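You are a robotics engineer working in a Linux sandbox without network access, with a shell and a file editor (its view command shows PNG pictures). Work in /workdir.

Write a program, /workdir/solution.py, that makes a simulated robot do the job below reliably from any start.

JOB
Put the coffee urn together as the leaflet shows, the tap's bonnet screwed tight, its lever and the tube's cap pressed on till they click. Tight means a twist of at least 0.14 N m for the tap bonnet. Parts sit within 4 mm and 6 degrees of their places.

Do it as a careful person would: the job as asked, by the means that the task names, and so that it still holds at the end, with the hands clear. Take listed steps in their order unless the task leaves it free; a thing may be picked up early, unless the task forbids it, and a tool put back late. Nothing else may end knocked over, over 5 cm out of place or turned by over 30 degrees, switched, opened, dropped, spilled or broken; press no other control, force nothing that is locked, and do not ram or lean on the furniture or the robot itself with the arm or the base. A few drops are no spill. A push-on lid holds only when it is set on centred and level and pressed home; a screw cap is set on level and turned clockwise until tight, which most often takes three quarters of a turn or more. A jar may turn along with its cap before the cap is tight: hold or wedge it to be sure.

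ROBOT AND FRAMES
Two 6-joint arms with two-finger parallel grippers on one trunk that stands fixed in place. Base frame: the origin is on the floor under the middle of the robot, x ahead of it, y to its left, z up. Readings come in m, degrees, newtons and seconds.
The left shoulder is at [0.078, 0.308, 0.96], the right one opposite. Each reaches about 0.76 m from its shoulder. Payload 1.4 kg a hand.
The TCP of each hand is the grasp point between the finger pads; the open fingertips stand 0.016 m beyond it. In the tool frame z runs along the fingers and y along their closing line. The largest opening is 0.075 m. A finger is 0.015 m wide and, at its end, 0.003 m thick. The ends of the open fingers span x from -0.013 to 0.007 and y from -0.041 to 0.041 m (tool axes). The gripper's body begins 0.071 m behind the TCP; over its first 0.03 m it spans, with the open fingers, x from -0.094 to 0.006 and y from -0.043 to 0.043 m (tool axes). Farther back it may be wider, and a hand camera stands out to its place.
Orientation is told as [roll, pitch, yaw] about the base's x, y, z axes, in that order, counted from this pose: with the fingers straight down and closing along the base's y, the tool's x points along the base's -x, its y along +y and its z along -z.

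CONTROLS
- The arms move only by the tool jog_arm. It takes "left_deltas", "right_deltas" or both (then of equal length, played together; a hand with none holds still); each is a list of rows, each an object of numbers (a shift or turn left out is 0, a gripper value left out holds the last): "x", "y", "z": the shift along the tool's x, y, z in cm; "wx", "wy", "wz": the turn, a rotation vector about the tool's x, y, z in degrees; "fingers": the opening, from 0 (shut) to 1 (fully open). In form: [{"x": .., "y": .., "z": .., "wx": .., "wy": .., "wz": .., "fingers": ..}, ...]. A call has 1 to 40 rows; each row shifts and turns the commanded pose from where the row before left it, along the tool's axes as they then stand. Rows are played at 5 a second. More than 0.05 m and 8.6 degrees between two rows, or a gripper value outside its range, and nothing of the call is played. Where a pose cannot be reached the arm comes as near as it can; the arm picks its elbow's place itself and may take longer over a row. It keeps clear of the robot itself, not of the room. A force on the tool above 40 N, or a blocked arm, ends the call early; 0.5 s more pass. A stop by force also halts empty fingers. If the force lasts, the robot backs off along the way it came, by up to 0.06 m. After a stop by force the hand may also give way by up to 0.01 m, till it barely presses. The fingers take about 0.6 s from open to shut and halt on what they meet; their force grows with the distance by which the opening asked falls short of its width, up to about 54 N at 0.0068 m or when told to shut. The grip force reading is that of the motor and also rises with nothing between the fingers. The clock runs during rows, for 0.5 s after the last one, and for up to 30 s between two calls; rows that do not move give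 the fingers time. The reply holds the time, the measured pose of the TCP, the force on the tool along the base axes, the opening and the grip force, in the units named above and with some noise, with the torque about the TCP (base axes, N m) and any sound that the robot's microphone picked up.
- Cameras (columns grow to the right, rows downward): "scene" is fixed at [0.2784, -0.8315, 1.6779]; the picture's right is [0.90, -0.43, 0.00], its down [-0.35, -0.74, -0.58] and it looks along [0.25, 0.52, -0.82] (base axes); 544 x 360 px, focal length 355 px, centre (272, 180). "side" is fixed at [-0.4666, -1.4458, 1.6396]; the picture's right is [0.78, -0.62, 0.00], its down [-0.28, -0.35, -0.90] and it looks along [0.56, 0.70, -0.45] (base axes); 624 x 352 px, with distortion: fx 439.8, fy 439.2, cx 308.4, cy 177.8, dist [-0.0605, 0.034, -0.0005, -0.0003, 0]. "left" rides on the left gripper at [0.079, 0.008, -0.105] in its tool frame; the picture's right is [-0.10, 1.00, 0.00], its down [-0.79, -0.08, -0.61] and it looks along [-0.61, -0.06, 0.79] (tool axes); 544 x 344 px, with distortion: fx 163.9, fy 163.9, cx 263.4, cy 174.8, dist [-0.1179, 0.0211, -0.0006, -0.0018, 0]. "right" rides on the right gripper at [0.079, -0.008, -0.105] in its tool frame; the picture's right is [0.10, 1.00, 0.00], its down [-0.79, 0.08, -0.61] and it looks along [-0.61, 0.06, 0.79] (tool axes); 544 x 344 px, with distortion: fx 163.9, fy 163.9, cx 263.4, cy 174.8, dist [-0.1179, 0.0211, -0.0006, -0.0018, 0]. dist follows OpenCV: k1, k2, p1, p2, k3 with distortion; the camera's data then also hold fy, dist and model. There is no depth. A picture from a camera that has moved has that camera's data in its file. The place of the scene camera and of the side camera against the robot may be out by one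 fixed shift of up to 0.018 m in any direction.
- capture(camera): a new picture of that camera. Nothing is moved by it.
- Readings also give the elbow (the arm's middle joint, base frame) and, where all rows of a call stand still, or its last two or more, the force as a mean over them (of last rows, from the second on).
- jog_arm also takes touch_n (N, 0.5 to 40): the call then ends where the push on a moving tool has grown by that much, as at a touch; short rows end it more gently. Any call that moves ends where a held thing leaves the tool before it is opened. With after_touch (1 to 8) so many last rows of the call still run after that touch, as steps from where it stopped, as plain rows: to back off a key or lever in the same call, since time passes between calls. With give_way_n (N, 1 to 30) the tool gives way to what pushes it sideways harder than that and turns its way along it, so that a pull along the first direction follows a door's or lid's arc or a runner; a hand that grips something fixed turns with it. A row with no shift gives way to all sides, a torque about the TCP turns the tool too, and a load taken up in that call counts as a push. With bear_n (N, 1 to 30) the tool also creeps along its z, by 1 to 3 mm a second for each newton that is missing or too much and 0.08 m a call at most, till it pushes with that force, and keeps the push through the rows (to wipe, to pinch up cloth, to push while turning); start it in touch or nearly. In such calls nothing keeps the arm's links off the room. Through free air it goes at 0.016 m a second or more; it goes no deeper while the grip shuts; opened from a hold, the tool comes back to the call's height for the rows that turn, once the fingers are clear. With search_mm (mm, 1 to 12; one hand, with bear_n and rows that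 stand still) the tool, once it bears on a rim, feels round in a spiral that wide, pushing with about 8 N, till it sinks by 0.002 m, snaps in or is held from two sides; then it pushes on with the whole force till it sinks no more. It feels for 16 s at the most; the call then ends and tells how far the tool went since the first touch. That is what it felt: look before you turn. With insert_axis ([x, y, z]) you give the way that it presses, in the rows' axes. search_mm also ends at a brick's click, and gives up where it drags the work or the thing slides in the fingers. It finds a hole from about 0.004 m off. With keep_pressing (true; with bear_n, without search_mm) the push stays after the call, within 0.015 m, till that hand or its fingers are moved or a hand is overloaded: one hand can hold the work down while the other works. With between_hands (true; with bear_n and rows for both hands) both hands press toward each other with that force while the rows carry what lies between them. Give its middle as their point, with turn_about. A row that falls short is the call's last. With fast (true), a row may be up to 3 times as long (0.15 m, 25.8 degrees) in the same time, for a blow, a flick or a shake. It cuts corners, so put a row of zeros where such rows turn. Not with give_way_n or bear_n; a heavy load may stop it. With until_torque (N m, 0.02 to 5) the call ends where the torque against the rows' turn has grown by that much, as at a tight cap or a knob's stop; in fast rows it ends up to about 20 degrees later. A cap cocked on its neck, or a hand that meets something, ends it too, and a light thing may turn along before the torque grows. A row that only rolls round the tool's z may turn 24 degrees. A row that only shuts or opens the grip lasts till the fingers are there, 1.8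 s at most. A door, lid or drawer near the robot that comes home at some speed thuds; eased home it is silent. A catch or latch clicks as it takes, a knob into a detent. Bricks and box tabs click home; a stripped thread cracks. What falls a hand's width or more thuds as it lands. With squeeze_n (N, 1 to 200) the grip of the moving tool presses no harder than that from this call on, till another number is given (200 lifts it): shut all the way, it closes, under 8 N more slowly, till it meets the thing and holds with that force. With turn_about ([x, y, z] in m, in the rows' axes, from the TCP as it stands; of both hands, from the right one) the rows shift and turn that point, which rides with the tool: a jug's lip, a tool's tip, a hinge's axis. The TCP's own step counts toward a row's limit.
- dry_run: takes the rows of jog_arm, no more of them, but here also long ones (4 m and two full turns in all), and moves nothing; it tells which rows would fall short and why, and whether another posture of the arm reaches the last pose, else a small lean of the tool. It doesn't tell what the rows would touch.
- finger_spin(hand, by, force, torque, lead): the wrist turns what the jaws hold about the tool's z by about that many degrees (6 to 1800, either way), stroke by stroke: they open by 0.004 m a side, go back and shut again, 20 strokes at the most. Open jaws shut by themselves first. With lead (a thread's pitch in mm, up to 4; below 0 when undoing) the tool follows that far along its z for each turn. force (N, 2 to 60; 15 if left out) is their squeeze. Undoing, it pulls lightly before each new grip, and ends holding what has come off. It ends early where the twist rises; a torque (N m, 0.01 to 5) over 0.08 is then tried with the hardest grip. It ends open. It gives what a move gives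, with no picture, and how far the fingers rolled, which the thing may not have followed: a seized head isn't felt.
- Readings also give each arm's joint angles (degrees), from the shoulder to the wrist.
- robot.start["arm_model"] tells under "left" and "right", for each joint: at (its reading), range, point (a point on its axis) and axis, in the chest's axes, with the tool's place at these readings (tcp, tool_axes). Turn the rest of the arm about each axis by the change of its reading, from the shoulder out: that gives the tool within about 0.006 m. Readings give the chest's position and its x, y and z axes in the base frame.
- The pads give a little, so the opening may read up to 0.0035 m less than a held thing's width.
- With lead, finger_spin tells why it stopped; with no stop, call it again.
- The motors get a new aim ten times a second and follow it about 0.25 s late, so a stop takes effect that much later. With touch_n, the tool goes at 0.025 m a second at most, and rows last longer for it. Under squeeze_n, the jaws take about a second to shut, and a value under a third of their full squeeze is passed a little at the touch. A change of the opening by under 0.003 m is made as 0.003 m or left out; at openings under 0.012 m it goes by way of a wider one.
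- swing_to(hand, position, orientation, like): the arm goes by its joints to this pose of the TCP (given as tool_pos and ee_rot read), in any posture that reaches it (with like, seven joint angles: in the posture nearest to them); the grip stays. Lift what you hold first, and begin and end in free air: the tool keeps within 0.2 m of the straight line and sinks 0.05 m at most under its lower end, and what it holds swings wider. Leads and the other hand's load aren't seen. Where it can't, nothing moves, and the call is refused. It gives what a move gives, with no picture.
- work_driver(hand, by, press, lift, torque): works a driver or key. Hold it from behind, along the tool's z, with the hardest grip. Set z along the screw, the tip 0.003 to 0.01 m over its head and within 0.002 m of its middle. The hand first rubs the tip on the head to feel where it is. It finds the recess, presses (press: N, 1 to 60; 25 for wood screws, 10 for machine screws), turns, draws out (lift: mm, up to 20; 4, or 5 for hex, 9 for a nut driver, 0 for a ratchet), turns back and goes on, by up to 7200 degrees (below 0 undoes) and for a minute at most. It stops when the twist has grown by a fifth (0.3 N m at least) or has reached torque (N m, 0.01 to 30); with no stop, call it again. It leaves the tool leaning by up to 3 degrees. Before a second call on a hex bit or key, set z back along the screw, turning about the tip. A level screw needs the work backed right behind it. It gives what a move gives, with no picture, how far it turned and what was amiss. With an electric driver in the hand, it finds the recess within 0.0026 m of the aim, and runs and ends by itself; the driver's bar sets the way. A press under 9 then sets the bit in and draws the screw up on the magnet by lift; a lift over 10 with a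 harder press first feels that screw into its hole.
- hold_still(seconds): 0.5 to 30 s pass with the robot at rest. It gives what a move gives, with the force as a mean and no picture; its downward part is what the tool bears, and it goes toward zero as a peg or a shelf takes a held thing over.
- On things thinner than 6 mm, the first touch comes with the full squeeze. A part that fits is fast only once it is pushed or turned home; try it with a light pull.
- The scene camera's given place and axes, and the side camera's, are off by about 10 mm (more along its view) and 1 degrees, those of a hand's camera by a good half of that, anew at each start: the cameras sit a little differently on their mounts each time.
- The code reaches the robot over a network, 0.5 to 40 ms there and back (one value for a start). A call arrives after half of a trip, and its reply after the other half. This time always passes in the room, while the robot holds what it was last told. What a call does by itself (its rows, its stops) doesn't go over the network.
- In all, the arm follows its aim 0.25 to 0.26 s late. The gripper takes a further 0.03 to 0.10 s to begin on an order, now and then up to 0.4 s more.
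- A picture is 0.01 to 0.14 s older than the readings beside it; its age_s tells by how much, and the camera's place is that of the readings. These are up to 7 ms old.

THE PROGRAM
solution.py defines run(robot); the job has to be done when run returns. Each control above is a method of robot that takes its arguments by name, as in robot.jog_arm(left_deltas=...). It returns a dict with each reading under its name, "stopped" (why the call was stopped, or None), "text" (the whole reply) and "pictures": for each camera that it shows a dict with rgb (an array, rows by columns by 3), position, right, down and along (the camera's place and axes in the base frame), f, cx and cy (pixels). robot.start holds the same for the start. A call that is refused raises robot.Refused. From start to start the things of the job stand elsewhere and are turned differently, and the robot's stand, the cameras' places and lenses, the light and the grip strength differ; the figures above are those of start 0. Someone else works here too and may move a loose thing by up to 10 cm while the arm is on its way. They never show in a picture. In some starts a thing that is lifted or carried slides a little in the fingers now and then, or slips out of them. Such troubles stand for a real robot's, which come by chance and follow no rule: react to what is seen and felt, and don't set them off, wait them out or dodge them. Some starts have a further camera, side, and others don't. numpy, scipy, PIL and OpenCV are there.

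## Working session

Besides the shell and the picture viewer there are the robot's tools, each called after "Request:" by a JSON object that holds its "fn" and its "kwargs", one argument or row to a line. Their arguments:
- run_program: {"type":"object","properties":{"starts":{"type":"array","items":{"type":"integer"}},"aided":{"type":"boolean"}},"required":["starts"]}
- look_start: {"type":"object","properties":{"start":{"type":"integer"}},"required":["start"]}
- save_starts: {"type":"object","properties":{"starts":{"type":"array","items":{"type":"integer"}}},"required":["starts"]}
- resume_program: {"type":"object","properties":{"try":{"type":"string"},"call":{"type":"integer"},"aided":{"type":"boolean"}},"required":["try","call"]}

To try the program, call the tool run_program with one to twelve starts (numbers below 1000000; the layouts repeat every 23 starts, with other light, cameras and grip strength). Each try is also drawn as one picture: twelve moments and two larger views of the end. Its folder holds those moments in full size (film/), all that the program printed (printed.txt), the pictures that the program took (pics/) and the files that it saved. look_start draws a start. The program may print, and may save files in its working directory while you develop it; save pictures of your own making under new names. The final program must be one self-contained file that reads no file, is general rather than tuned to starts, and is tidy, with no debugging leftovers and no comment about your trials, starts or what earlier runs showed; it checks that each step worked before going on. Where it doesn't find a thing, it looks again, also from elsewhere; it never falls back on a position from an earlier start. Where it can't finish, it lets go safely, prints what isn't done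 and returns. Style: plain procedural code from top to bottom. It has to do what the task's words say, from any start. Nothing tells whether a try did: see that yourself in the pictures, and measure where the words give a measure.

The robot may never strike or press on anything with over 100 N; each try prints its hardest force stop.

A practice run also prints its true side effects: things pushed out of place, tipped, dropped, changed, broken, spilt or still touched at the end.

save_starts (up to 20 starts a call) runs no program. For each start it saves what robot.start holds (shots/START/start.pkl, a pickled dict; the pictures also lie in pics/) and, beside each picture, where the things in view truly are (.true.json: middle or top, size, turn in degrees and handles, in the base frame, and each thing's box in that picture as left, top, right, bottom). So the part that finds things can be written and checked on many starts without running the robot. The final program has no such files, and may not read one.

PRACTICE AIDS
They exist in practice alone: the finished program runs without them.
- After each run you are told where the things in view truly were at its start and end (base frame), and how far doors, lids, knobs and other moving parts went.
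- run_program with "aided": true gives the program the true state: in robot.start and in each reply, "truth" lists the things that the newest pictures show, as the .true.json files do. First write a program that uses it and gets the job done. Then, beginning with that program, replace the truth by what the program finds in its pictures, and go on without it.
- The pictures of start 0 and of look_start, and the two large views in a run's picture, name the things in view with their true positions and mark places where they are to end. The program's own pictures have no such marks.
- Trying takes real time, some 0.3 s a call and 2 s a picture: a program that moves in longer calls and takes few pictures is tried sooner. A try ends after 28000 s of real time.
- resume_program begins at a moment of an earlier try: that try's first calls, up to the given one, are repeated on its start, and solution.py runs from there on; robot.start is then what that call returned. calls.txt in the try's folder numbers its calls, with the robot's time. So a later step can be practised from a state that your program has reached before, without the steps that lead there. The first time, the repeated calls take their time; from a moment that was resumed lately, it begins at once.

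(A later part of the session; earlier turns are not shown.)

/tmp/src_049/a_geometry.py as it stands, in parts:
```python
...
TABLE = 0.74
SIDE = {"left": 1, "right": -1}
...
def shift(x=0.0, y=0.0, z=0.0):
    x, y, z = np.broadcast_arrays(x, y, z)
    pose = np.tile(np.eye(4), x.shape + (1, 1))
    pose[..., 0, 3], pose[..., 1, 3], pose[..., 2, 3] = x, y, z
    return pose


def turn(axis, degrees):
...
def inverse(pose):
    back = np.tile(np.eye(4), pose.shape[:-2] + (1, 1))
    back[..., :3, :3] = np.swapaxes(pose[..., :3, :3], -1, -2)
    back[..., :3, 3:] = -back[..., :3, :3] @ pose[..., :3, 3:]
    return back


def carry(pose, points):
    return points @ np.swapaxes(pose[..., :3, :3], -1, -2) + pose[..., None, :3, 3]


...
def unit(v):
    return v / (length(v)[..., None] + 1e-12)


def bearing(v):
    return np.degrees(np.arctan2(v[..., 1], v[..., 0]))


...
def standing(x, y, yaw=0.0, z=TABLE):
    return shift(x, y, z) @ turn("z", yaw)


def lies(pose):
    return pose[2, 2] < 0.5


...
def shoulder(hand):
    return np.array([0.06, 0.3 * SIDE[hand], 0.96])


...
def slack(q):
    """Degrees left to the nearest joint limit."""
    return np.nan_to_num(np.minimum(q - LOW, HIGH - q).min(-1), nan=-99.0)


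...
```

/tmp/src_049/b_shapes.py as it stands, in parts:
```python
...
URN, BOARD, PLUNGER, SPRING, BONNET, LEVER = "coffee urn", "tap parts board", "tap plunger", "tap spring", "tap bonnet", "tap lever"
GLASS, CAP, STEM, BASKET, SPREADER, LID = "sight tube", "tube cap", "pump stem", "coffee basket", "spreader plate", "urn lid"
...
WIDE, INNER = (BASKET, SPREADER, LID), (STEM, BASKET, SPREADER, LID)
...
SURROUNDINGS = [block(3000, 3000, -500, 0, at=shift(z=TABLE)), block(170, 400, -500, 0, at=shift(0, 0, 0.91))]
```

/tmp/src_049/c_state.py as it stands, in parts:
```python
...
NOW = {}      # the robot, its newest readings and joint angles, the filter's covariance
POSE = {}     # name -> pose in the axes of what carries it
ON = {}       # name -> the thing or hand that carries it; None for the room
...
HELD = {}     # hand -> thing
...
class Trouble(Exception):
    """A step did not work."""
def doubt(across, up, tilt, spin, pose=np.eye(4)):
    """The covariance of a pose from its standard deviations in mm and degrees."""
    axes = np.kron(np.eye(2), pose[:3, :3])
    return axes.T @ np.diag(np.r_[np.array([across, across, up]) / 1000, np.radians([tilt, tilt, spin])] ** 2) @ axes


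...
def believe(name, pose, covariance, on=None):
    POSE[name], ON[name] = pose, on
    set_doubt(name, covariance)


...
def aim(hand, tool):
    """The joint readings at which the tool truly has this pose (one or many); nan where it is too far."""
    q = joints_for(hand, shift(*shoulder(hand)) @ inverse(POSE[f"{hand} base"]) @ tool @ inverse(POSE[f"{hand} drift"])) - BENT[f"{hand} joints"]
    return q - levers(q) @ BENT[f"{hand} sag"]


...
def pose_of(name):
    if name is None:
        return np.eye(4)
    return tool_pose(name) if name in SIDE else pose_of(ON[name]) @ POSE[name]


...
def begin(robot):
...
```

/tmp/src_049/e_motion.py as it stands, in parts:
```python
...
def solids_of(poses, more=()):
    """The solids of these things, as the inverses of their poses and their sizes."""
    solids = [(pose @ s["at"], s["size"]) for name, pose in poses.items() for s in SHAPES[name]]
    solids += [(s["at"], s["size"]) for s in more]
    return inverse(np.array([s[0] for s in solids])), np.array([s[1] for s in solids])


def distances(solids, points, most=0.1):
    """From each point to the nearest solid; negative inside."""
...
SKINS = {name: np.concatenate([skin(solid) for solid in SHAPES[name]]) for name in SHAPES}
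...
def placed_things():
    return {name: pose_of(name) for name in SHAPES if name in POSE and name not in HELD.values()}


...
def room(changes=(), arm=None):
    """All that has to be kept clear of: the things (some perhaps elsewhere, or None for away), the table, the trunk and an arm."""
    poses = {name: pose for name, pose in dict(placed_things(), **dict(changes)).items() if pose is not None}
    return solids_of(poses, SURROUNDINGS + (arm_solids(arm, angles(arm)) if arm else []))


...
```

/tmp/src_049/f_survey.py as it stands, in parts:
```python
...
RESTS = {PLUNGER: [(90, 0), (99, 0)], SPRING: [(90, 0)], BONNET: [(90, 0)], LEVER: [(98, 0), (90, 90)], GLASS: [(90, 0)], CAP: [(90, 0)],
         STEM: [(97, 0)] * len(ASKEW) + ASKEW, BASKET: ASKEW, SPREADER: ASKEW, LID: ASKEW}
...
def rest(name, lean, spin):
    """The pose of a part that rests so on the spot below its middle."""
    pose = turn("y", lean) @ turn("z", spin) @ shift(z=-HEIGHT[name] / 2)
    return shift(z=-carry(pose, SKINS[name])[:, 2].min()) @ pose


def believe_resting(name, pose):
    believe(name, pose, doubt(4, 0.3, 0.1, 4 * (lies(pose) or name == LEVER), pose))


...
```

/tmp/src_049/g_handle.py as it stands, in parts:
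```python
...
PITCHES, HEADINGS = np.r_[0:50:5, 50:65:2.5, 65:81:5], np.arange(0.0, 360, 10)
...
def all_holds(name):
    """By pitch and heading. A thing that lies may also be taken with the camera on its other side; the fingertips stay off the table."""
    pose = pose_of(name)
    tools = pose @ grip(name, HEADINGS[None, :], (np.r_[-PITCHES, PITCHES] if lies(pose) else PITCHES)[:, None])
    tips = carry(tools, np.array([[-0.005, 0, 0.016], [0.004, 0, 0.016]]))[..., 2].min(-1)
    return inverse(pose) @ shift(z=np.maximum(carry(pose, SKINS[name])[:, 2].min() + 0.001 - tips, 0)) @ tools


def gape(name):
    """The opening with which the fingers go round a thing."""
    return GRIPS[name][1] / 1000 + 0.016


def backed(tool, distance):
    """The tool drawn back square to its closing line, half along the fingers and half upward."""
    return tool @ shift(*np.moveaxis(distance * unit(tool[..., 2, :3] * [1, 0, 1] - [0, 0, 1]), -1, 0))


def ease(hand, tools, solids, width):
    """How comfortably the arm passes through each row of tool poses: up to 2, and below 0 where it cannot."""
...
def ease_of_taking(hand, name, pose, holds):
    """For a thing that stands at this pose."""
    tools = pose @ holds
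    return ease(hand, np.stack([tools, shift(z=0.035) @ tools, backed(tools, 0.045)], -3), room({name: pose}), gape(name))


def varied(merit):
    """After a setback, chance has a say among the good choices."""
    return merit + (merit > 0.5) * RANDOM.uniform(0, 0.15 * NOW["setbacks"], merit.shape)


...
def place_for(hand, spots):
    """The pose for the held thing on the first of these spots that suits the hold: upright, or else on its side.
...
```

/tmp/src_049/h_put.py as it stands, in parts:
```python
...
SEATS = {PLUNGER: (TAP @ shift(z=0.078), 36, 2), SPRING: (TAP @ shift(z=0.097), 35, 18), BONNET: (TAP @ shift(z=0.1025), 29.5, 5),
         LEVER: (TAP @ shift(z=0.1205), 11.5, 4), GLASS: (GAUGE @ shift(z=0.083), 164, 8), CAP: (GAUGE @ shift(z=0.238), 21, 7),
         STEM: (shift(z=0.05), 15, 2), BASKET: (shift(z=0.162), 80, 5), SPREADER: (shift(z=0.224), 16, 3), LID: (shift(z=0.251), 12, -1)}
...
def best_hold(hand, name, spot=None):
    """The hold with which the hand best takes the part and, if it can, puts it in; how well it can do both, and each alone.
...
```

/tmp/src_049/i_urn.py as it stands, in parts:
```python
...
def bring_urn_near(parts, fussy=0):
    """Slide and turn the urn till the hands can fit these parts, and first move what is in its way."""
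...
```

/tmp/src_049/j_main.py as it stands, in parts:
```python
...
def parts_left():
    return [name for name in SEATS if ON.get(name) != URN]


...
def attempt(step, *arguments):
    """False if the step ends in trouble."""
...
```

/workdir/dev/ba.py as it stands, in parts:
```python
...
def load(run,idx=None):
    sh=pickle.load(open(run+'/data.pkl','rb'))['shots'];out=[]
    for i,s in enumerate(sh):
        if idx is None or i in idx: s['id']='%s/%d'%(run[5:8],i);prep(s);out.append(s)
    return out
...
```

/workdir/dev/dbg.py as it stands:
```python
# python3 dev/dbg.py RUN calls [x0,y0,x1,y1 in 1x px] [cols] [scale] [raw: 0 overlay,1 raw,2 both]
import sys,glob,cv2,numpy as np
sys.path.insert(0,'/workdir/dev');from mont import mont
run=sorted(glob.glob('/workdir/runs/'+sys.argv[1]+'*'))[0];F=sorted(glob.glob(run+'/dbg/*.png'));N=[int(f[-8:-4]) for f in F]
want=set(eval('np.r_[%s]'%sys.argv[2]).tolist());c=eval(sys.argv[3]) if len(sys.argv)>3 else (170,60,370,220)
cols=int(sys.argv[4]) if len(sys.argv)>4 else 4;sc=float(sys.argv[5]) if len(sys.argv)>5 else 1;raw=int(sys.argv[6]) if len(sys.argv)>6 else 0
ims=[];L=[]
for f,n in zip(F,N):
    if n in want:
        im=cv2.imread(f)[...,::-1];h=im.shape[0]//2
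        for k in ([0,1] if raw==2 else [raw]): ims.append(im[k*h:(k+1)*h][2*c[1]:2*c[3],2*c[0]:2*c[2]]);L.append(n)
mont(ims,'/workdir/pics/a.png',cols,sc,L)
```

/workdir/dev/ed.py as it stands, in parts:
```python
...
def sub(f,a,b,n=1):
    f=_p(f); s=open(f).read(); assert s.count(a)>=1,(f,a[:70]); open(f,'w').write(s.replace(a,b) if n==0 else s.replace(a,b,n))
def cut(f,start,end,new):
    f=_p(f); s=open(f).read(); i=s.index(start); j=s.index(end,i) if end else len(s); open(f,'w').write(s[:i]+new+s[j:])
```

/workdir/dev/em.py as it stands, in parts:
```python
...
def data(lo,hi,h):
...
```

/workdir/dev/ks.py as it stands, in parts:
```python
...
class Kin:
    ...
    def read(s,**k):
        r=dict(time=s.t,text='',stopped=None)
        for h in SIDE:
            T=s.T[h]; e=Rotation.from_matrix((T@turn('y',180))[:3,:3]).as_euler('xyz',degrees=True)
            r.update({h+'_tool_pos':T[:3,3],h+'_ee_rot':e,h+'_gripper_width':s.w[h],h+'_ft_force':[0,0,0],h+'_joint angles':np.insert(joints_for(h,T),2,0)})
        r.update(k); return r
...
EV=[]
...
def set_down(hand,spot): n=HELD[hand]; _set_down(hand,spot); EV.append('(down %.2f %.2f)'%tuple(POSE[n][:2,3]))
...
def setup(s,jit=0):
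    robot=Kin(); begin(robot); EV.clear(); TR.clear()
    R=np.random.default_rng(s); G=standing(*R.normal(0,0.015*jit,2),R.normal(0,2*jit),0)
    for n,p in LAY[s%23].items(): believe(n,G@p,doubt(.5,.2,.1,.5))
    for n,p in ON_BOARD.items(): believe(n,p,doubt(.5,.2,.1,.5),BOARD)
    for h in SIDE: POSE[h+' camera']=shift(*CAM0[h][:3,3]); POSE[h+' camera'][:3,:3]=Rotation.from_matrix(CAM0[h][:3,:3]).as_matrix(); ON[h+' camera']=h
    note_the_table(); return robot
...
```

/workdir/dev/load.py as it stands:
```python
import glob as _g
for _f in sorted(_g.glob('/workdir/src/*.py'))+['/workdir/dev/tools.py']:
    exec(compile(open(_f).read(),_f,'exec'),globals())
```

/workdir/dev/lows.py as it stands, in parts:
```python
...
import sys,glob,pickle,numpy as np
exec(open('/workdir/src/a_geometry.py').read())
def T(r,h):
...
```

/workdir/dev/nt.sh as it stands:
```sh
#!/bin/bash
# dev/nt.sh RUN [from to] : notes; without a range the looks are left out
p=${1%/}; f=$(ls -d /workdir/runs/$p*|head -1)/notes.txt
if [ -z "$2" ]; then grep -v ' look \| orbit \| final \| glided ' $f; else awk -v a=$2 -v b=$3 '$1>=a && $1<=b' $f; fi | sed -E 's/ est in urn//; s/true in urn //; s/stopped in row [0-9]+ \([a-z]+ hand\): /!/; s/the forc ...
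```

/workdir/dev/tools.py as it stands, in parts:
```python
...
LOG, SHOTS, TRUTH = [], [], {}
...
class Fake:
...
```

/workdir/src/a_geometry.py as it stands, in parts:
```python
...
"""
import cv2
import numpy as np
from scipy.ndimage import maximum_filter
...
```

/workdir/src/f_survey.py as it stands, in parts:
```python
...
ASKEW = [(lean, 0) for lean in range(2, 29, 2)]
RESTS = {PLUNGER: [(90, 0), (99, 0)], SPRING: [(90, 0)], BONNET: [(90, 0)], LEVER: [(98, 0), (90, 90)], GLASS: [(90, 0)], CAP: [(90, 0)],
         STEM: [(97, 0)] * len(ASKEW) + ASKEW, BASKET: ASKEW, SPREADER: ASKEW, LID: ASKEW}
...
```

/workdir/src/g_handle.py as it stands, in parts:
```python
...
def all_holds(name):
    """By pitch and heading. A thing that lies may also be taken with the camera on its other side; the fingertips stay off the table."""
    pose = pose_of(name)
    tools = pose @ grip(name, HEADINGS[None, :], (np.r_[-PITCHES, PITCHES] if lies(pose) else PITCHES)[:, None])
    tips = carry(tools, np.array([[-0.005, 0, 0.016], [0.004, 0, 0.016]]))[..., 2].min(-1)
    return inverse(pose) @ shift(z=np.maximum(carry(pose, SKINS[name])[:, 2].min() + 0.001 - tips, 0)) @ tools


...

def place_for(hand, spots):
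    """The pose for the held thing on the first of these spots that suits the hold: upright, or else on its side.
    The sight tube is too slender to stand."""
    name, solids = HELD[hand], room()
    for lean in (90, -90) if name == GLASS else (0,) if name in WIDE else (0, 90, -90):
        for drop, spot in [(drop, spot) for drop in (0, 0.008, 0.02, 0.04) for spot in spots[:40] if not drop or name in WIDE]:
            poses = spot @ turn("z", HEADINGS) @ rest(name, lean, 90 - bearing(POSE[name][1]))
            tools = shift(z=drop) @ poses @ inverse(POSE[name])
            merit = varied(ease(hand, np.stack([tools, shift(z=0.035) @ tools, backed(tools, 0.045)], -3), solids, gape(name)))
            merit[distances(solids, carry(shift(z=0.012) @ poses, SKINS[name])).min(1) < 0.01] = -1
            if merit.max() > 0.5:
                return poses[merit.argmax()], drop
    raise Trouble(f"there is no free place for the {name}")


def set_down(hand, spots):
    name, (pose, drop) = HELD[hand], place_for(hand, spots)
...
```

```bash
cd /workdir && for r in 028_start11 032_start1 032_start6 044_start11 044_start22 044_start6 047_start16 047_start18 047_start9 048_start16 048_start26 048_start31 048_start5; do awk -v r=$r '/ TAKEN /{t=$0} /left the tool/{split(t,a," "); print r, "taken", a[1], a[2], a[6], a[7], a[8], "| lost", $1, $2, substr($0, index($0,"[\x27"), 60)}' runs/$r/notes.txt; done | cut -c1-170
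```

```text
028_start11 taken 291 487s 30 tube cap | lost 322 524s ['run', 'fetch', 'take', 'glide'] ['F [-0.1, 0.5, 0.4] w 34.
032_start1 taken 504 706s 40 tube cap | lost 540 750s ['fetch', 'take', 'glide'] ['F [-0.3, -0.1, -0.2] w 44.8 sto
032_start6 taken 355 550s 30 tube cap | lost 390 593s ['fetch', 'take', 'glide'] ['F [-0.4, -0.7, -1.3] w 35.0 sto
032_start6 taken 355 550s 30 tube cap | lost 424 639s ['fetch', 'take', 'glide'] ['F [-0.6, -0.2, -0.2] w 13.8 sto
044_start11 taken 341 526s 30 tube cap | lost 342 529s ['put_in', 'sight', 'travel'] ["F [1.1, 0.7, 1.5] w 34.7 sto
044_start22 taken 411 587s 45 spreader plate | lost 414 596s ['put_in', 'travel'] ['F [-0.2, -0.1, -0.4] w 35.1 stopped i
044_start6 taken 503 736s 40 spreader plate | lost 504 738s ['put_in', 'sight', 'travel'] ['F [0.7, 0.9, 0.7] w 35.0 sto
044_start6 taken 503 736s 40 spreader plate | lost 541 793s ['fetch', 'take', 'glide'] ['F [-0.9, -0.3, -0.7] w 14.0 sto
047_start16 taken 471 675s 55 urn lid | lost 472 678s ['put_in', 'travel'] ['F [-0.8, 0.9, -1.6] w 0.0 stopped in 
047_start18 taken 354 544s 45 pump stem | lost 383 581s ['fetch', 'take', 'glide'] ['F [-0.4, 0.1, 1.0] w 35.7 stopp
047_start9 taken 397 597s 45 coffee basket | lost 454 661s ['fetch', 'take', 'glide'] ['F [0.5, 0.8, 1.5] w 35.0 stoppe
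048_start16 taken 655 1155s 35 tube cap | lost 656 1159s ['put_in', 'put_in', 'sight', 'travel'] ["F [-0.2, 0.6, 0.3]
048_start26 taken      | lost 68 133s ['fetch', 'take', 'glide'] ['F [-0.6, -1.0, -1.0] w 13.7 sto
048_start31 taken 32 77s 55 sight tube | lost 80 167s ['fetch', 'take', 'glide'] ['F [0.3, 0.5, 0.2] w 0.0 stopped
048_start5 taken 488 941s 20 spreader plate | lost 489 944s ['fetch', 'set_aside', 'set_down', 'travel'] ['F [0.2, -0.4,
```

```bash
cd /workdir && cat > dev/ly.py <<'E'
# why a lying part cannot be taken: python3 dev/ly.py RUN CK NAME
import os,sys; os.environ['KIN']='1'
exec(open('/workdir/dev/load.py').read())
run,ck,name=sys.argv[1],int(sys.argv[2]),globals()[sys.argv[3]]
d=pickle.load(open(f'/workdir/runs/{run}/data.pkl','rb')); begin(Fake(d['start']))
dd=pickle.load(open(f'/workdir/runs/{run}/ck{ck:04d}.pkl','rb'))
for a,b in dd.items(): globals()[a].update(b)
NOW['setbacks']=0
P=pose_of(name); print(P[:3,3],'axis',P[:3,2], 'lowest', carry(P,SKINS[name])[:,2].min()-TABLE, 'true', TRUTH[name]['centre'],TRUTH[name].get('tilt'))
print('gap to others', {n.split()[-1]: round(1000*float(distances(solids_of({n:p}),carry(P,SKINS[name])).min())) for n,p in placed_things().items() if n!=name})
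for hand in SIDE:
    H=all_holds(name); tools=P@H
    q=aim(hand,np.stack([tools, shift(z=0.035) @ tools, backed(tools, 0.045)], -3)); ok=slack(q).min(-1)>3
    t=ease_of_taking(hand,name,P,H)
    bare=ease(hand,np.stack([tools, shift(z=0.035) @ tools, backed(tools, 0.045)], -3),solids_of({name:P},SURROUNDINGS),gape(name))
    tab=ease(hand,np.stack([tools, shift(z=0.035) @ tools, backed(tools, 0.045)], -3),solids_of({},SURROUNDINGS),gape(name))
    b=best_hold(hand,name)
    print(hand,'reach',ok.sum(),'table only',(tab>0).sum(),'with part',(bare>0).sum(),'all',(t>0).sum(),{k:round(float(v),2) for k,v in b.items() if k!='hold'})
E
for s in 3 18 21 30; do echo "== $s"; grep -h 'cannot be taken\|no free place' runs/048_start$s/notes.txt | awk '{print $1,$5,$6,$7,$8,$9,$10,$11,$12}' | awk '!s[$2 $3 $9]++'; done; python3 dev/ly.py 048_start3 69 PLUNGER 2>&1 | cut -c1-250
```

```text
== 3
69 tap plunger cannot be taken so that it
287 tap spring cannot be taken so that it
479 tap lever cannot be taken so that it
== 18
68 tap plunger cannot be taken so that it
133 tap spring cannot be taken so that it
323 is no free place for the tap bonnet
383 tap lever cannot be taken so that it
== 21
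105 tap plunger cannot be taken so that it
264 tap spring cannot be taken so that it
569 tap lever cannot be taken so that it
== 30
68 tap plunger cannot be taken so that it
166 tap spring cannot be taken so that it
[0.4469 0.2659 0.7529] axis [ 0.9585 -0.2385 -0.1565] lowest 7.259281915805715e-06 true [0.469, 0.266, 0.749] 100
gap to others {'urn': 100, 'board': 18, 'spring': 48, 'lever': 81, 'tube': 100, 'bonnet': 100, 'cap': 100, 'stem': 100, 'basket': 100, 'plate': 100, 'lid': 100, 'leaflet': 100}
left reach 0 table only 0 with part 0 all 0 {'both': -0.9, 'taking': -1.0, 'putting': 1.99}
right reach 13 table only 0 with part 0 all 0 {'both': -0.9, 'taking': -1.0, 'putting': 2.0}
```

```bash
cd /workdir && cat dev/ks.sh | cut -c1-200; f=$(grep -o 'dev/[a-z0-9]*\.py' dev/ks.sh | head -1); echo $f; cut -c1-240 $f | head -60; for a in "3 287 SPRING" "3 479 LEVER" "18 68 PLUNGER" "18 133 SPRING" "18 383 LEVER" "21 105 PLUNGER" "21 264 SPRING" "21 569 LEVER" "30 68 PLUNGER" "30 166 SPRING"; do echo "-- $a"; python3 dev/ly.py 048_start$a 2>&1 | sed "s/'[a-z]*': 100,\? \?//g" | cut -c1-150; done
```

```text
#!/bin/bash
export OMP_NUM_THREADS=1 OPENBLAS_NUM_THREADS=1
cd /workdir
timeout 560 python3 dev/ks.py "range($1,$2,2)" > /tmp/k0.txt 2>&1 &
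timeout 560 python3 dev/ks.py "range($1+1,$2,2)" > /tmp/k1.txt 2>&1
wait; cat /tmp/k0.txt /tmp/k1.txt
dev/ks.py
# kinematic stand-in: tests the planning only
import os; os.environ["KIN"]="1"
exec(open('/workdir/dev/load.py').read())
import sys, traceback
LAY=pickle.load(open('/workdir/dev/layouts.pkl','rb'))
class Kin:
    class Refused(Exception): pass
    def __init__(s):
        s.T={h:links(h,station(h,45))[3] for h in SIDE}; s.w={h:0.03 for h in SIDE}; s.t=0; s.start=dict(s.read(),pictures={c:dict(position=[0,0,0],right=[1,0,0],down=[0,1,0],along=[0,0,1]) for c in ('left','right','scene')}); s.turned=0
    def read(s,**k):
        r=dict(time=s.t,text='',stopped=None)
        for h in SIDE:
            T=s.T[h]; e=Rotation.from_matrix((T@turn('y',180))[:3,:3]).as_euler('xyz',degrees=True)
            r.update({h+'_tool_pos':T[:3,3],h+'_ee_rot':e,h+'_gripper_width':s.w[h],h+'_ft_force':[0,0,0],h+'_joint angles':np.insert(joints_for(h,T),2,0)})
        r.update(k); return r
    def jog_arm(s,**k):
        for h in SIDE:
            for row in k.get(h+'_deltas',()):
                d=np.array([row.get(a,0) for a in ('x','y','z','wx','wy','wz')],float)
                if length(d[:3])>5 or length(d[3:])>8.6: print('   ROW TOO LONG',d)
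                s.T[h]=s.T[h]@nudge(np.r_[d[:3]/100,np.radians(d[3:])]); s.t+=0.2
                if slack(joints_for(h,s.T[h]))<-1: print('   OUT OF REACH',h,joints_for(h,s.T[h])); raise RuntimeError
                if 'fingers' in row: s.w[h]=row['fingers']*OPEN or NOW['w']
        s.t+=0.5
        if 'until_torque' in k:
            s.turned+=sum(length(np.array([r.get(a,0) for a in('wx','wy','wz')])) for h in SIDE for r in k.get(h+'_deltas',())); EV.append('.')
            if s.turned>1080: return s.read(stopped='torque')
        return s.read(text='heard: snap' if 'bear_n' in k else '')
EV=[]
def look(hand,*first,**k): return {n:1.0 for n in first}
def take_stock():
    ASTRAY.clear()
    for h in SIDE: travel(h,station(h,0))
def press_home(hand, clicks): return True
def pushing(hand,q,f): return links(hand,q)[3]
def report(t): raise t
def check_hold(hand): pass
_approach=approach
def approach(hand,name,hold,width):
    NOW['w']=width-0.016; _approach(hand,name,hold,width)
    EV.append('%s:%s%.0f'%(hand[0].upper(),name.split()[-1][:4],np.degrees(np.arccos(-(pose_of(name)@hold)[2,2]))))
_haul=haul
def haul(hand,hold,width,path):
    _haul(hand,hold,width,path); EV.append('(%s %.2f %.2f %.0f)'%('tap' if width>.02 else 'handle',*POSE[URN][:2,3],bearing(POSE[URN][:,0]))); TR.append(path)
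_set_down=set_down
def set_down(hand,spot): n=HELD[hand]; _set_down(hand,spot); EV.append('(down %.2f %.2f)'%tuple(POSE[n][:2,3]))
_dn=stroke_lid_near
def stroke_lid_near():
    r=_dn(); EV.append('(drawn %s)'%r); return r
_orbit=orbit
def orbit(hand,name,degrees,drop=0.0,**k):
    went,st=_orbit(hand,name,degrees,drop,**k)
    return (-5 if st else went),st
TR=[]
def setup(s,jit=0):
    robot=Kin(); begin(robot); EV.clear(); TR.clear()
    R=np.random.default_rng(s); G=standing(*R.normal(0,0.015*jit,2),R.normal(0,2*jit),0)
    for n,p in LAY[s%23].items(): believe(n,G@p,doubt(.5,.2,.1,.5))
    for n,p in ON_BOARD.items(): believe(n,p,doubt(.5,.2,.1,.5),BOARD)
    for h in SIDE: POSE[h+' camera']=shift(*CAM0[h][:3,3]); POSE[h+' camera'][:3,:3]=Rotation.from_matrix(CAM0[h][:3,:3]).as_matrix(); ON[h+' camera']=h
-- 3 287 SPRING
[0.4215 0.193  0.74  ] axis [-0.  0.  1.] lowest -9.466296298277221e-06 true [0.451, 0.198, 0.748] 0
gap to others {'board': -6, 'plunger': 59, 'lever': 19, 'tube': 73, }
left reach 350 table only 232 with part 232 all 0 {'both': -0.9, 'taking': -1.0, 'putting': 2.0}
right reach 159 table only 44 with part 44 all 0 {'both': -0.9, 'taking': -1.0, 'putting': 2.0}
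-- 3 479 LEVER
[0.4872 0.2237 0.7519] axis [ 0.8207 -0.5541 -0.1394] lowest 0.00012822760097941366 true [0.505, 0.22, 0.749] 99
gap to others {'board': 58, 'plunger': 16, 'spring': 58, }
left reach 0 table only 0 with part 0 all 0 {'both': -0.9, 'taking': -1.0, 'putting': 2.0}
right reach 79 table only 0 with part 0 all 0 {'both': -0.9, 'taking': -1.0, 'putting': 2.0}
-- 18 68 PLUNGER
[0.4806 0.2792 0.7529] axis [ 0.4169 -0.8954 -0.1564] lowest 5.36733606903983e-06 true [0.492, 0.254, 0.749] 100
gap to others {'board': 54, 'spring': 94, 'lever': 70, 'tube': 87, 'bonnet': 74, }
left reach 51 table only 1 with part 1 all 0 {'both': -0.9, 'taking': -1.0, 'putting': 2.0}
right reach 166 table only 0 with part 0 all 0 {'both': -0.91, 'taking': -1.0, 'putting': 1.99}
-- 18 133 SPRING
[0.629  0.1529 0.7479] axis [-0.9625 -0.2713 -0.    ] lowest 6.230390573636058e-05 true [0.63, 0.155, 0.748] 90
gap to others {'urn': 2, }
left reach 249 table only 9 with part 9 all 0 {'both': -0.9, 'taking': -1.0, 'putting': 2.0}
right reach 187 table only 0 with part 0 all 0 {'both': -0.9, 'taking': -1.0, 'putting': 1.99}
-- 18 383 LEVER
[0.4844 0.3336 0.7517] axis [ 0.9712 -0.1933 -0.1394] lowest -4.042070205589887e-05 true [0.508, 0.327, 0.749] 99
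gap to others {'board': 58, 'plunger': 41, 'bonnet': 24, 'lid': 80, }
left reach 0 table only 0 with part 0 all 0 {'both': -0.9, 'taking': -1.0, 'putting': 2.0}
right reach 0 table only 0 with part 0 all 0 {'both': -0.91, 'taking': -1.0, 'putting': 1.99}
-- 21 105 PLUNGER
[0.474 0.026 0.753] axis [ 0.9872 -0.0306 -0.1565] lowest 5.905366329306272e-05 true [0.501, 0.029, 0.749] 100
gap to others {'urn': 43, 'board': 78, 'lid': 87, }
left reach 0 table only 0 with part 0 all 0 {'both': -0.9, 'taking': -1.0, 'putting': 1.99}
right reach 0 table only 0 with part 0 all 0 {'both': -0.9, 'taking': -1.0, 'putting': 2.0}
-- 21 264 SPRING
[ 0.3824 -0.0974  0.7478] axis [-0.9964 -0.0846  0.    ] lowest -3.542867095729374e-05 true [0.492, -0.058, 0.748] 90
gap to others {'urn': 63, 'cap': -7, }
left reach 337 table only 18 with part 18 all 0 {'both': -0.9, 'taking': -1.0, 'putting': 1.99}
right reach 194 table only 12 with part 12 all 0 {'both': -0.9, 'taking': -1.0, 'putting': 2.0}
-- 21 569 LEVER
[0.3937 0.2776 0.7504] axis [-1.     -0.0003 -0.0001] lowest 3.3365055806533483e-05 true [0.19, 0.1, 0.057] 89
gap to others {'board': -5, }
left reach 208 table only 16 with part 16 all 0 {'both': -0.9, 'taking': -1.0, 'putting': 1.99}
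right reach 265 table only 0 with part 0 all 0 {'both': -0.9, 'taking': -1.0, 'putting': 2.0}
-- 30 68 PLUNGER
[0.4949 0.2943 0.7529] axis [ 0.9071  0.3907 -0.1564] lowest 1.2121759313310498e-05 true [0.523, 0.304, 0.749] 100
gap to others {'board': 25, 'lever': 50, 'tube': 44, 'bonnet': 69, 'lid': 28, }
left reach 0 table only 0 with part 0 all 0 {'both': -0.9, 'taking': -1.0, 'putting': 2.0}
right reach 0 table only 0 with part 0 all 0 {'both': -0.9, 'taking': -1.0, 'putting': 2.0}
-- 30 166 SPRING
[0.848  0.3196 0.7478] axis [-0.9954 -0.0962 -0.    ] lowest 2.2150597668191274e-05 true [0.841, 0.315, 0.748] 180
gap to others {}
left reach 0 table only 0 with part 0 all 0 {'both': -0.9, 'taking': -1.0, 'putting': 2.0}
right reach 0 table only 0 with part 0 all 0 {'both': -0.9, 'taking': -1.0, 'putting': 2.0}
```

```bash
cd /workdir && W=230 dev/nt.sh 048_start31 60 150 | head -40; sed -n '60,90p' dev/ks.py | cut -c1-220; sed -n '/^def dropping/,$p' dev/tools.py | tail -8 | cut -c1-250
```

```text
70 144s RECOVER  tube True 0.97(0.394 0.127 0.746 t90 b19) others ['0.97(0.394 0.128 0.746 t90 b-161)', '0.97(0.394 0.127 0.746 t90 b19)', '0.97(0.393 0.127 0.746 t90 b19)'] true ([0.402, 0.123, 0.746], 90, -71.0) 52s
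70 144s SEATED False [33.3 -77. 89.9]  tube [28.4 308.4 6. ] tilt 89.9 | [52.6 224.7] z [-1. 13.] tilt 90 yaw 106
74 160s look left tube 0.99/73/1 board 1.00/97/2 plunger 0.87/30/1 spring 1.00/16/1 lever 0.76/41/1 cap 1.00/35/0 stem 0.95/44/1 plate 0.86/21/0 
76 162s look left tube 0.98/175/3 board 1.00/65/0 spring 0.86/14/1 lever 0.78/54/1 cap 0.98/56/0 
80 167s TROUBLE the left hand was stopped: !the held thing left the tool; the commanded pose is now the measured one ['fetch', 'take', 'glide'] ['F [0.3, 0.5, 0.2] w 0.0 stopped in row 4 (left hand): the held thing left ', 'F [0.2
82 169s LET GO  tube [74.8 140.6 0.2] tilt 0.1 | [53.7 226.7] z [-1. 14.] tilt 90 yaw 106
82 169s TROUBLE the  tube has slipped out of the left hand ['check_hold'] ['F [1.1, 0.2, -0.8] w 27.9 ', 'F [-0.5, -0.2, -0.1] w 14.3 '] [(' tube', [0.4, 0.124, 0.746], 90, -71.0)]
85 177s look left urn 0.87/212/0 board 1.00/78/0 plunger 0.57/23/0 spring 0.93/14/0 lever 1.00/24/0 bonnet 1.00/22/0 cap 1.00/17/0 stem 0.92/64/0 basket 0.88/42/0 plate 1.00/45/0 lid 1.00/86/0 
86 177s look right urn 0.78/224/1 board 1.00/44/0 plunger 0.82/22/1 lever 0.96/25/0 bonnet 1.00/14/0 cap 1.00/14/0 stem 0.91/91/0 basket 0.89/53/0 plate 1.00/70/0 lid 0.98/55/0 
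113 230s RECOVER  tube True 0.97(0.395 0.129 0.746 t90 b19) others ['0.97(0.395 0.129 0.746 t90 b19)', '0.97(0.394 0.129 0.746 t90 b19)', '0.97(0.394 0.128 0.746 t90 b-161)'] true ([0.4, 0.124, 0.746], 90, -71.0) 47s
113 230s SEATED False [33.7 -77. 89.9]  tube [29.7 309.3 6. ] tilt 89.9 | [53.7 226.7] z [-1. 14.] tilt 90 yaw 106
117 246s look left tube 1.00/74/0 board 1.00/98/1 plunger 0.90/30/0 spring 1.00/16/0 lever 0.71/41/1 cap 1.00/36/0 stem 0.98/44/0 plate 0.95/22/0 
119 248s look left tube 0.96/175/1 board 1.00/68/2 spring 0.82/17/0 lever 0.73/55/0 cap 0.94/54/1 
124 253s look left tube 0.92/186/1 board 1.00/65/1 spring 0.88/17/0 lever 0.75/61/0 cap 0.98/59/1 | held err [5.2 -5.3 -1.1] tilt est 90.2 true 90
124 253s TAKEN left pitch 80  tube [80.5 139.6 41.6] tilt 90.2 | [56.6 224.5] z [33. 48.] tilt 90 yaw 106 F [-0.4, -0.7, -2.4] w 10.6 
126 261s look left urn 0.64/215/1 tube~0.07 0.77/226/7{fw -17.2 up -18.8 sw -32.8} stem 0.98/43/1 basket 0.90/59/1 lid 1.00/30/1 | held err [15.7 -6.9 14.8] tilt est 12.2 true 6
126 261s TROUBLE the left arm has no room where it is to go ['put_in', 'put_in', 'travel'] ['F [-0.1, -0.4, -1.0] w 11.0 ', 'F [0.3, 0.0, -0.1] w 14.3 '] []
126 261s GIVEN UP  tube
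129 267s look left urn 0.84/210/1 board 1.00/69/0 plunger 0.57/23/0 lever 1.00/24/0 tube 0.66/205/3 bonnet 1.00/22/0 cap 1.00/17/0 stem 0.91/64/0 basket 0.86/42/0 plate 1.00/45/0 lid 1.00/86/0 | held err [22.7 -6.9 7.4] tilt est 2
130 267s look right urn 0.81/224/0 board 1.00/44/0 plunger 0.82/22/0 spring 1.00/8/0 lever 0.88/25/0 bonnet 1.00/14/0 cap 1.00/14/0 stem 0.86/91/0 basket 0.94/49/0 plate 1.00/70/0 lid 0.96/56/0 
130 267s TROUBLE there is no free place for the  tube ['put_away', 'set_down', 'place_for'] ['F [-0.4, 0.6, -1.2] w 11.0 ', 'F [0.3, -1.1, 1.5] w 14.3 '] []
131 267s look left urn 0.84/211/0 board 1.00/69/0 plunger 0.57/23/0 lever 1.00/24/0 tube 0.65/209/1 bonnet 1.00/22/0 cap 1.00/17/0 stem 0.92/64/0 basket 0.86/42/0 plate 1.00/45/0 lid 1.00/86/0 | held err [22.4 -7. 8.2] tilt est 26
132 267s look right urn 0.81/224/0 board 1.00/44/0 plunger 0.77/22/0 spring 1.00/8/0 lever 0.88/25/0 bonnet 1.00/14/0 cap 1.00/14/0 stem 0.85/91/0 basket 0.96/49/0 plate 1.00/70/0 lid 0.96/56/0 
132 267s TROUBLE there is no free place for the  tube ['put_away', 'set_down', 'place_for'] ['F [-0.4, 0.6, -1.2] w 11.0 ', 'F [0.3, -1.1, 1.5] w 14.3 '] []
133 267s look left urn 0.85/211/0 board 1.00/69/0 plunger 0.57/23/0 lever 1.00/24/0 tube 0.66/209/0 bonnet 1.00/22/0 cap 1.00/17/0 stem 0.91/64/0 basket 0.86/42/0 plate 1.00/45/0 lid 1.00/86/0 | held err [22.2 -7. 8.8] tilt est 27
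134 267s look right urn 0.80/224/0 board 1.00/44/0 plunger 0.82/22/0 spring 1.00/8/0 lever 0.96/25/0 bonnet 1.00/14/0 cap 1.00/14/0 stem 0.84/91/0 basket 0.96/49/0 plate 1.00/70/0 lid 0.96/56/0 
134 267s TROUBLE there is no free place for the  tube ['put_away', 'set_down', 'place_for'] ['F [-0.4, 0.6, -1.2] w 11.0 ', 'F [0.3, -1.1, 1.5] w 14.3 '] []
135 267s look left urn 0.86/211/0 board 1.00/69/0 plunger 0.57/23/0 lever 1.00/24/0 tube 0.68/209/0 bonnet 1.00/22/0 cap 1.00/17/0 stem 0.91/64/0 basket 0.86/42/0 plate 1.00/45/0 lid 1.00/86/0 | held err [22. -7. 9.3] tilt est 27.
136 267s look right urn 0.80/224/0 board 1.00/44/0 plunger 0.82/22/0 spring 1.00/8/0 lever 0.96/25/0 bonnet 1.00/14/0 cap 1.00/14/0 stem 0.85/91/0 basket 0.96/49/0 plate 1.00/70/0 lid 0.96/56/0 
136 267s TROUBLE there is no free place for the  tube ['put_away', 'set_down', 'place_for'] ['F [-0.4, 0.6, -1.2] w 11.0 ', 'F [0.3, -1.1, 1.5] w 14.3 '] []
137 267s look left urn 0.84/211/0 board 1.00/69/0 plunger 0.57/23/0 lever 1.00/24/0 tube 0.69/204/0 bonnet 1.00/22/0 cap 1.00/17/0 stem 0.92/64/0 basket 0.86/42/0 plate 1.00/45/0 lid 1.00/86/0 | held err [21.8 -7. 9.8] tilt est 27
138 267s look right urn 0.80/224/0 board 1.00/44/0 plunger 0.86/22/0 spring 1.00/8/0 lever 0.96/25/0 bonnet 1.00/14/0 cap 1.00/14/0 stem 0.86/91/0 basket 0.98/49/0 plate 1.00/70/0 lid 0.96/56/0 
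138 267s TROUBLE there is no free place for the  tube ['put_away', 'set_down', 'place_for'] ['F [-0.4, 0.6, -1.2] w 11.0 ', 'F [0.3, -1.1, 1.5] w 14.3 '] []
138 267s GIVEN UP tube cap
139 267s look left urn 0.85/212/0 board 1.00/69/0 plunger 0.57/23/0 lever 1.00/24/0 tube 0.68/204/0 bonnet 1.00/22/0 cap 1.00/17/0 stem 0.92/64/0 basket 0.86/42/0 plate 1.00/45/0 lid 1.00/86/0 | held err [21.7 -7. 10.2] tilt est 2
140 267s look right urn 0.81/224/0 board 1.00/44/0 plunger 0.86/22/0 spring 1.00/8/0 lever 0.96/25/0 bonnet 1.00/14/0 cap 1.00/14/0 stem 0.86/91/0 basket 0.96/49/0 plate 1.00/70/0 lid 0.96/56/0 
140 267s SEATED False [299.5 -49.5 0.2]  stem [-256.2 155.1 0.5] tilt 0.2 | [-255.4 155.8] z [0. 190.] tilt 0 yaw -36
140 267s TROUBLE there is no free place for the  tube ['put_away', 'set_down', 'place_for'] ['F [-0.4, 0.6, -1.2] w 11.0 ', 'F [0.3, -1.1, 1.5] w 14.3 '] []
141 267s look left urn 0.85/212/0 board 1.00/69/0 plunger 0.61/23/0 lever 1.00/24/0 tube 0.71/204/0 bonnet 1.00/22/0 cap 1.00/17/0 stem 0.91/64/0 basket 0.86/42/0 plate 1.00/45/0 lid 1.00/86/0 | held err [21.5 -7. 10.7] tilt est 2
142 267s look right urn 0.81/224/0 board 1.00/46/0 plunger 0.86/22/0 spring 1.00/8/0 lever 0.96/25/0 bonnet 1.00/14/0 cap 1.00/14/0 stem 0.86/91/0 basket 0.96/49/0 plate 1.00/70/0 lid 0.96/56/0 
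    for h in SIDE: POSE[h+' camera']=shift(*CAM0[h][:3,3]); POSE[h+' camera'][:3,:3]=Rotation.from_matrix(CAM0[h][:3,:3]).as_matrix(); ON[h+' camera']=h
    note_the_table(); return robot
def survey(): pass
_begin=begin
if __name__=='__main__':
  for s in eval(sys.argv[1]):
    begin=_begin; robot=setup(s,s>=23); t0=time.time(); begin=lambda r:None
    try: run(robot); res='ok'
    except Exception as e: res='FAIL %r'%e; (print(traceback.format_exc(limit=-1)[-300:]) if not isinstance(e,Trouble) else 0)
    print(s,res,'%.0fs sim %.0fs cpu'%(robot.t,time.time()-t0),' '.join(EV).replace('. ','.'),flush=True)
        drops.remove(name); spin = HEADINGS[ease_by_spin(hand).argmax()]; park(OTHER[hand], 45)
        path = route(hand, angles(hand), aim(hand, over_seat(name, spin, SEATS[name][1] + 20)), room(arm=OTHER[hand]), tool_balls(hand), 0.02)
        q = np.concatenate([between(a, b, 0.5) for a, b in zip([angles(hand)] + path, path)]); q = q[:max(2, int(len(q) * R.uniform(*share)))]
        follow(hand, list(q[1::4]) + [q[-1]], 0.7); at = pose_of(name)[:3, 3]
        set_fingers(hand, opening(hand) + 0.006); jog(hand, [{}] * 5); shot('scene')
        note('DROPPED', name, at, name in TRUTH and (TRUTH[name]['centre'], TRUTH[name].get('tilt')))
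        raise Trouble('dropped on purpose')
    full(robot)
```

```bash
cd /workdir && python3 dev/dbg.py 048_start31 "124:130" "(0,0,1088,688)" 3 0.55 2>&1 | tail -2; grep -h '^12[469] ' runs/048_start31/notes.txt | grep -o 'held err.*'
```

```text
held err [ 5.2 -5.3 -1.1] tilt est 90.2 true 90
held err [15.7 -6.9 14.8] tilt est 12.2 true 6
held err [22.7 -6.9  7.4] tilt est 26.5 true 32
```

View /workdir/pics/a.png

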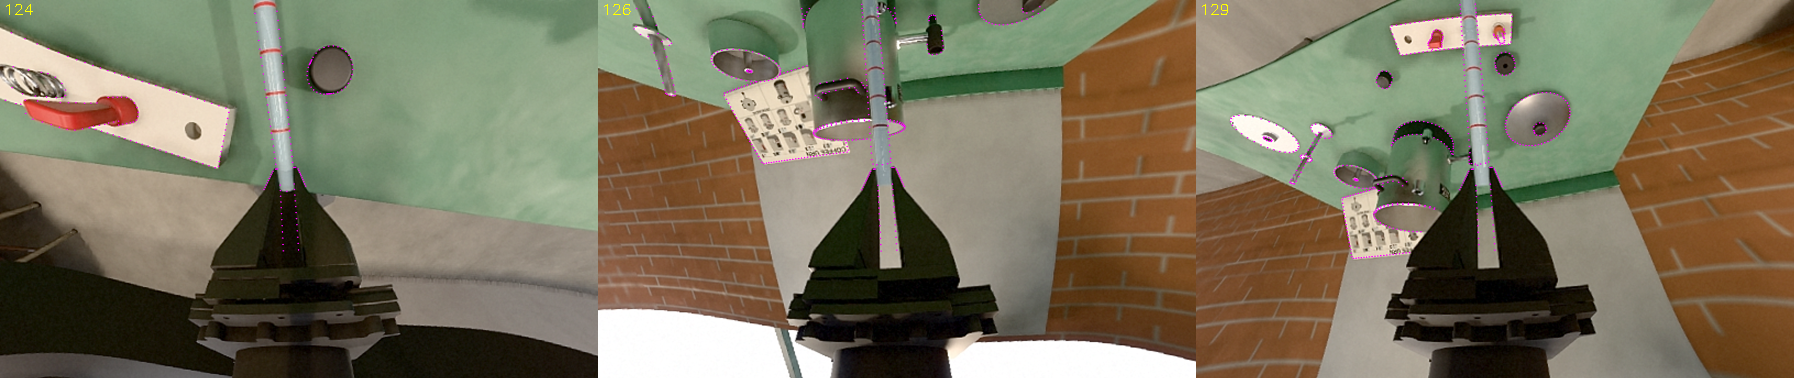

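```bash
cd /workdir && cat > /tmp/e1.py <<'E'
exec(open('/workdir/dev/ed.py').read())
sub('g_handle','''    """By pitch and heading. A thing that lies may also be taken with the camera on its other side; the fingertips stay off the table."""''',
'''    """By pitch and heading. A thing that lies may be taken from either end; the fingertips stay off the table."""''')
sub('g_handle','(np.r_[-PITCHES, PITCHES] if lies(pose) else PITCHES)','(np.r_[-135:-20:5, 25:136:5] if lies(pose) else PITCHES)')
cut('g_handle','def place_for(hand, spots):','def set_down(','''def place_for(hand, spots):
    """The pose for the held thing on the first of these spots that suits the hold, and from how high it has to be let go.
    It stands if it can (the sight tube is too slender), or else lies with its top toward the robot."""
    name, solids = HELD[hand], room()
    lying = [RESTS[name][0][0], -RESTS[name][0][0]]
    for drop, leans, spot in itertools.product((0, 0.008, 0.02, 0.04), [[0]] * (name != GLASS) + [lying] * (name not in WIDE), spots[:40]):
        poses = np.concatenate([spot @ turn("z", HEADINGS) @ rest(name, lean, 90 - bearing(POSE[name][1])) for lean in leans])
        tools = shift(z=drop) @ poses @ inverse(POSE[name])
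        merit = varied(ease(hand, np.stack([tools, shift(z=0.035) @ tools, backed(tools, 0.045)], -3), solids, gape(name)))
        usable = (merit > 0.5) & (distances(solids, carry(shift(z=0.012) @ poses, SKINS[name])).min(1) > 0.01)
        if usable.any():
            return poses[usable][np.argmax((merit + 2 * poses[:, :2, 2] @ unit(shoulder(hand)[:2] - spot[:2, 3]))[usable])], drop
    raise Trouble(f"there is no free place for the {name}")


''')
sub('a_geometry','import cv2\n','import itertools\n\nimport cv2\n')
sub('f_survey','PLUNGER: [(90, 0), (99, 0)]','PLUNGER: [(99, 0), (90, 0)]')
E
python3 /tmp/e1.py; cat dev/ed.py | cut -c1-200; cat > dev/kl.py <<'E'
# kinematic test of taking lying parts: python3 dev/kl.py NAME "range(..)"
import sys
args=sys.argv[1:]; __name__='x'
exec(open('/workdir/dev/ks.py').read())
import io, contextlib
def state_before(s,name):
    f=f'/tmp/kl_{s}.pkl'; robot=setup(s); NOW.update({'urn is near':True,'setbacks':0})
    if not os.path.exists(f):
        bring_urn_near(parts_left()); pickle.dump((POSE,ON),open(f,'wb')); robot=setup(s); NOW.update({'urn is near':True,'setbacks':0})
    p,o=pickle.load(open(f,'rb')); POSE.update(p); ON.update(o)
    for n in SEATS:
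        if n==name: break
        believe(n,SEATS[n][0],doubt(.5,.2,.1,.5),URN)
    return robot
for nm in args[0].split(','):
  name=globals()[nm]; out=[]
  for s in eval(args[1]):
    robot=state_before(s%23,name); R=np.random.default_rng(s); a=pose_of(name)[:2,3]; b=(pose_of(URN)@SEATS[name][0])[:2,3]
    while True:
        xy=a+R.uniform()*(b-a)+R.normal(0,.04,2); P=standing(*xy,R.uniform(0,360))@rest(name,*RESTS[name][0])
        if distances(solids_of({n:p for n,p in placed_things().items() if n!=name}),carry(P,SKINS[name])).min()>0.002: break
    believe_resting(name,P); NOW['setbacks']=2; EV.clear(); t0=time.time(); gap=distances(solids_of({n:p for n,p in placed_things().items() if n!=name}),carry(P,SKINS[name])).min()
    buf=io.StringIO()
    with contextlib.redirect_stdout(buf):
        try:
            while ON[name]!=URN and NOW['setbacks']<5: NOW['setbacks']+=not attempt(next_step)
        except RuntimeError: print('RUNTIME')
    ok=ON[name]==URN; out.append(sum(':' in e for e in EV) if ok else 0)
    if not ok or len(args)>2: print(' ',nm,s,'ok' if ok else 'FAIL','gap %.0f'%(1000*gap),'xy',np.round(xy,2),'b%.0f'%bearing(P[:,2]),'%.0fs'%(time.time()-t0),' '.join(EV)[:90],'|',buf.getvalue().strip().split('\n')[-1][9:70],flush=True)
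  print(nm,out,flush=True)
E
export OMP_NUM_THREADS=1 OPENBLAS_NUM_THREADS=1
(timeout 550 python3 dev/kl.py PLUNGER,LEVER,SPRING "range(0,23,2)" > /tmp/k0.txt 2>&1 &  timeout 550 python3 dev/kl.py GLASS,STEM,CAP "range(1,23,2)" > /tmp/k1.txt 2>&1; wait); cat /tmp/k0.txt /tmp/k1.txt | cut -c1-210 | head -50
```

```text
def _p(f): return '/workdir/'+(f if '/' in f else 'src/'+f+'.py')
def sub(f,a,b,n=1):
    f=_p(f); s=open(f).read(); assert s.count(a)>=1,(f,a[:70]); open(f,'w').write(s.replace(a,b) if n==0 else s.replace(a,b,n))
def cut(f,start,end,new):
    f=_p(f); s=open(f).read(); i=s.index(start); j=s.index(end,i) if end else len(s); open(f,'w').write(s[:i]+new+s[j:])
/workdir/src/h_put.py:38: RuntimeWarning: invalid value encountered in arcsin
  merit = varied(np.minimum(taking, putting) + 0.1 * (taking + putting) - 0.005 * np.abs(np.degrees(np.arcsin(-holds[..., 2, 0])) - 30))
Traceback (most recent call last):
  File "/workdir/dev/kl.py", line 26, in <module>
    while ON[name]!=URN and NOW['setbacks']<5: NOW['setbacks']+=not attempt(next_step)
                                                                    ~~~~~~~^^^^^^^^^^^
  File "/workdir/dev/tools.py", line 150, in attempt
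    print('Setback:', trouble); report(trouble); return False
                                ~~~~~~^^^^^^^^^
  File "<string>", line 36, in report
  File "/workdir/dev/tools.py", line 148, in attempt
    try: step(*arguments)
         ~~~~^^^^^^^^^^^^
  File "/workdir/src/j_main.py", line 60, in next_step
    fetch(name)
    ~~~~~^^^^^^
  File "/workdir/src/j_main.py", line 38, in fetch
    raise Trouble(f"the {name} cannot be taken so that it goes in")
x.Trouble: the tap plunger cannot be taken so that it goes in
/workdir/src/h_put.py:38: RuntimeWarning: invalid value encountered in arcsin
  merit = varied(np.minimum(taking, putting) + 0.1 * (taking + putting) - 0.005 * np.abs(np.degrees(np.arcsin(-holds[..., 2, 0])) - 30))
Traceback (most recent call last):
  File "/workdir/dev/kl.py", line 26, in <module>
    while ON[name]!=URN and NOW['setbacks']<5: NOW['setbacks']+=not attempt(next_step)
                                                                    ~~~~~~~^^^^^^^^^^^
  File "/workdir/dev/tools.py", line 150, in attempt
    print('Setback:', trouble); report(trouble); return False
                                ~~~~~~^^^^^^^^^
  File "<string>", line 36, in report
  File "/workdir/dev/tools.py", line 148, in attempt
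    try: step(*arguments)
         ~~~~^^^^^^^^^^^^
  File "/workdir/src/j_main.py", line 60, in next_step
    fetch(name)
    ~~~~~^^^^^^
  File "/workdir/src/j_main.py", line 38, in fetch
    raise Trouble(f"the {name} cannot be taken so that it goes in")
x.Trouble: the sight tube cannot be taken so that it goes in
```

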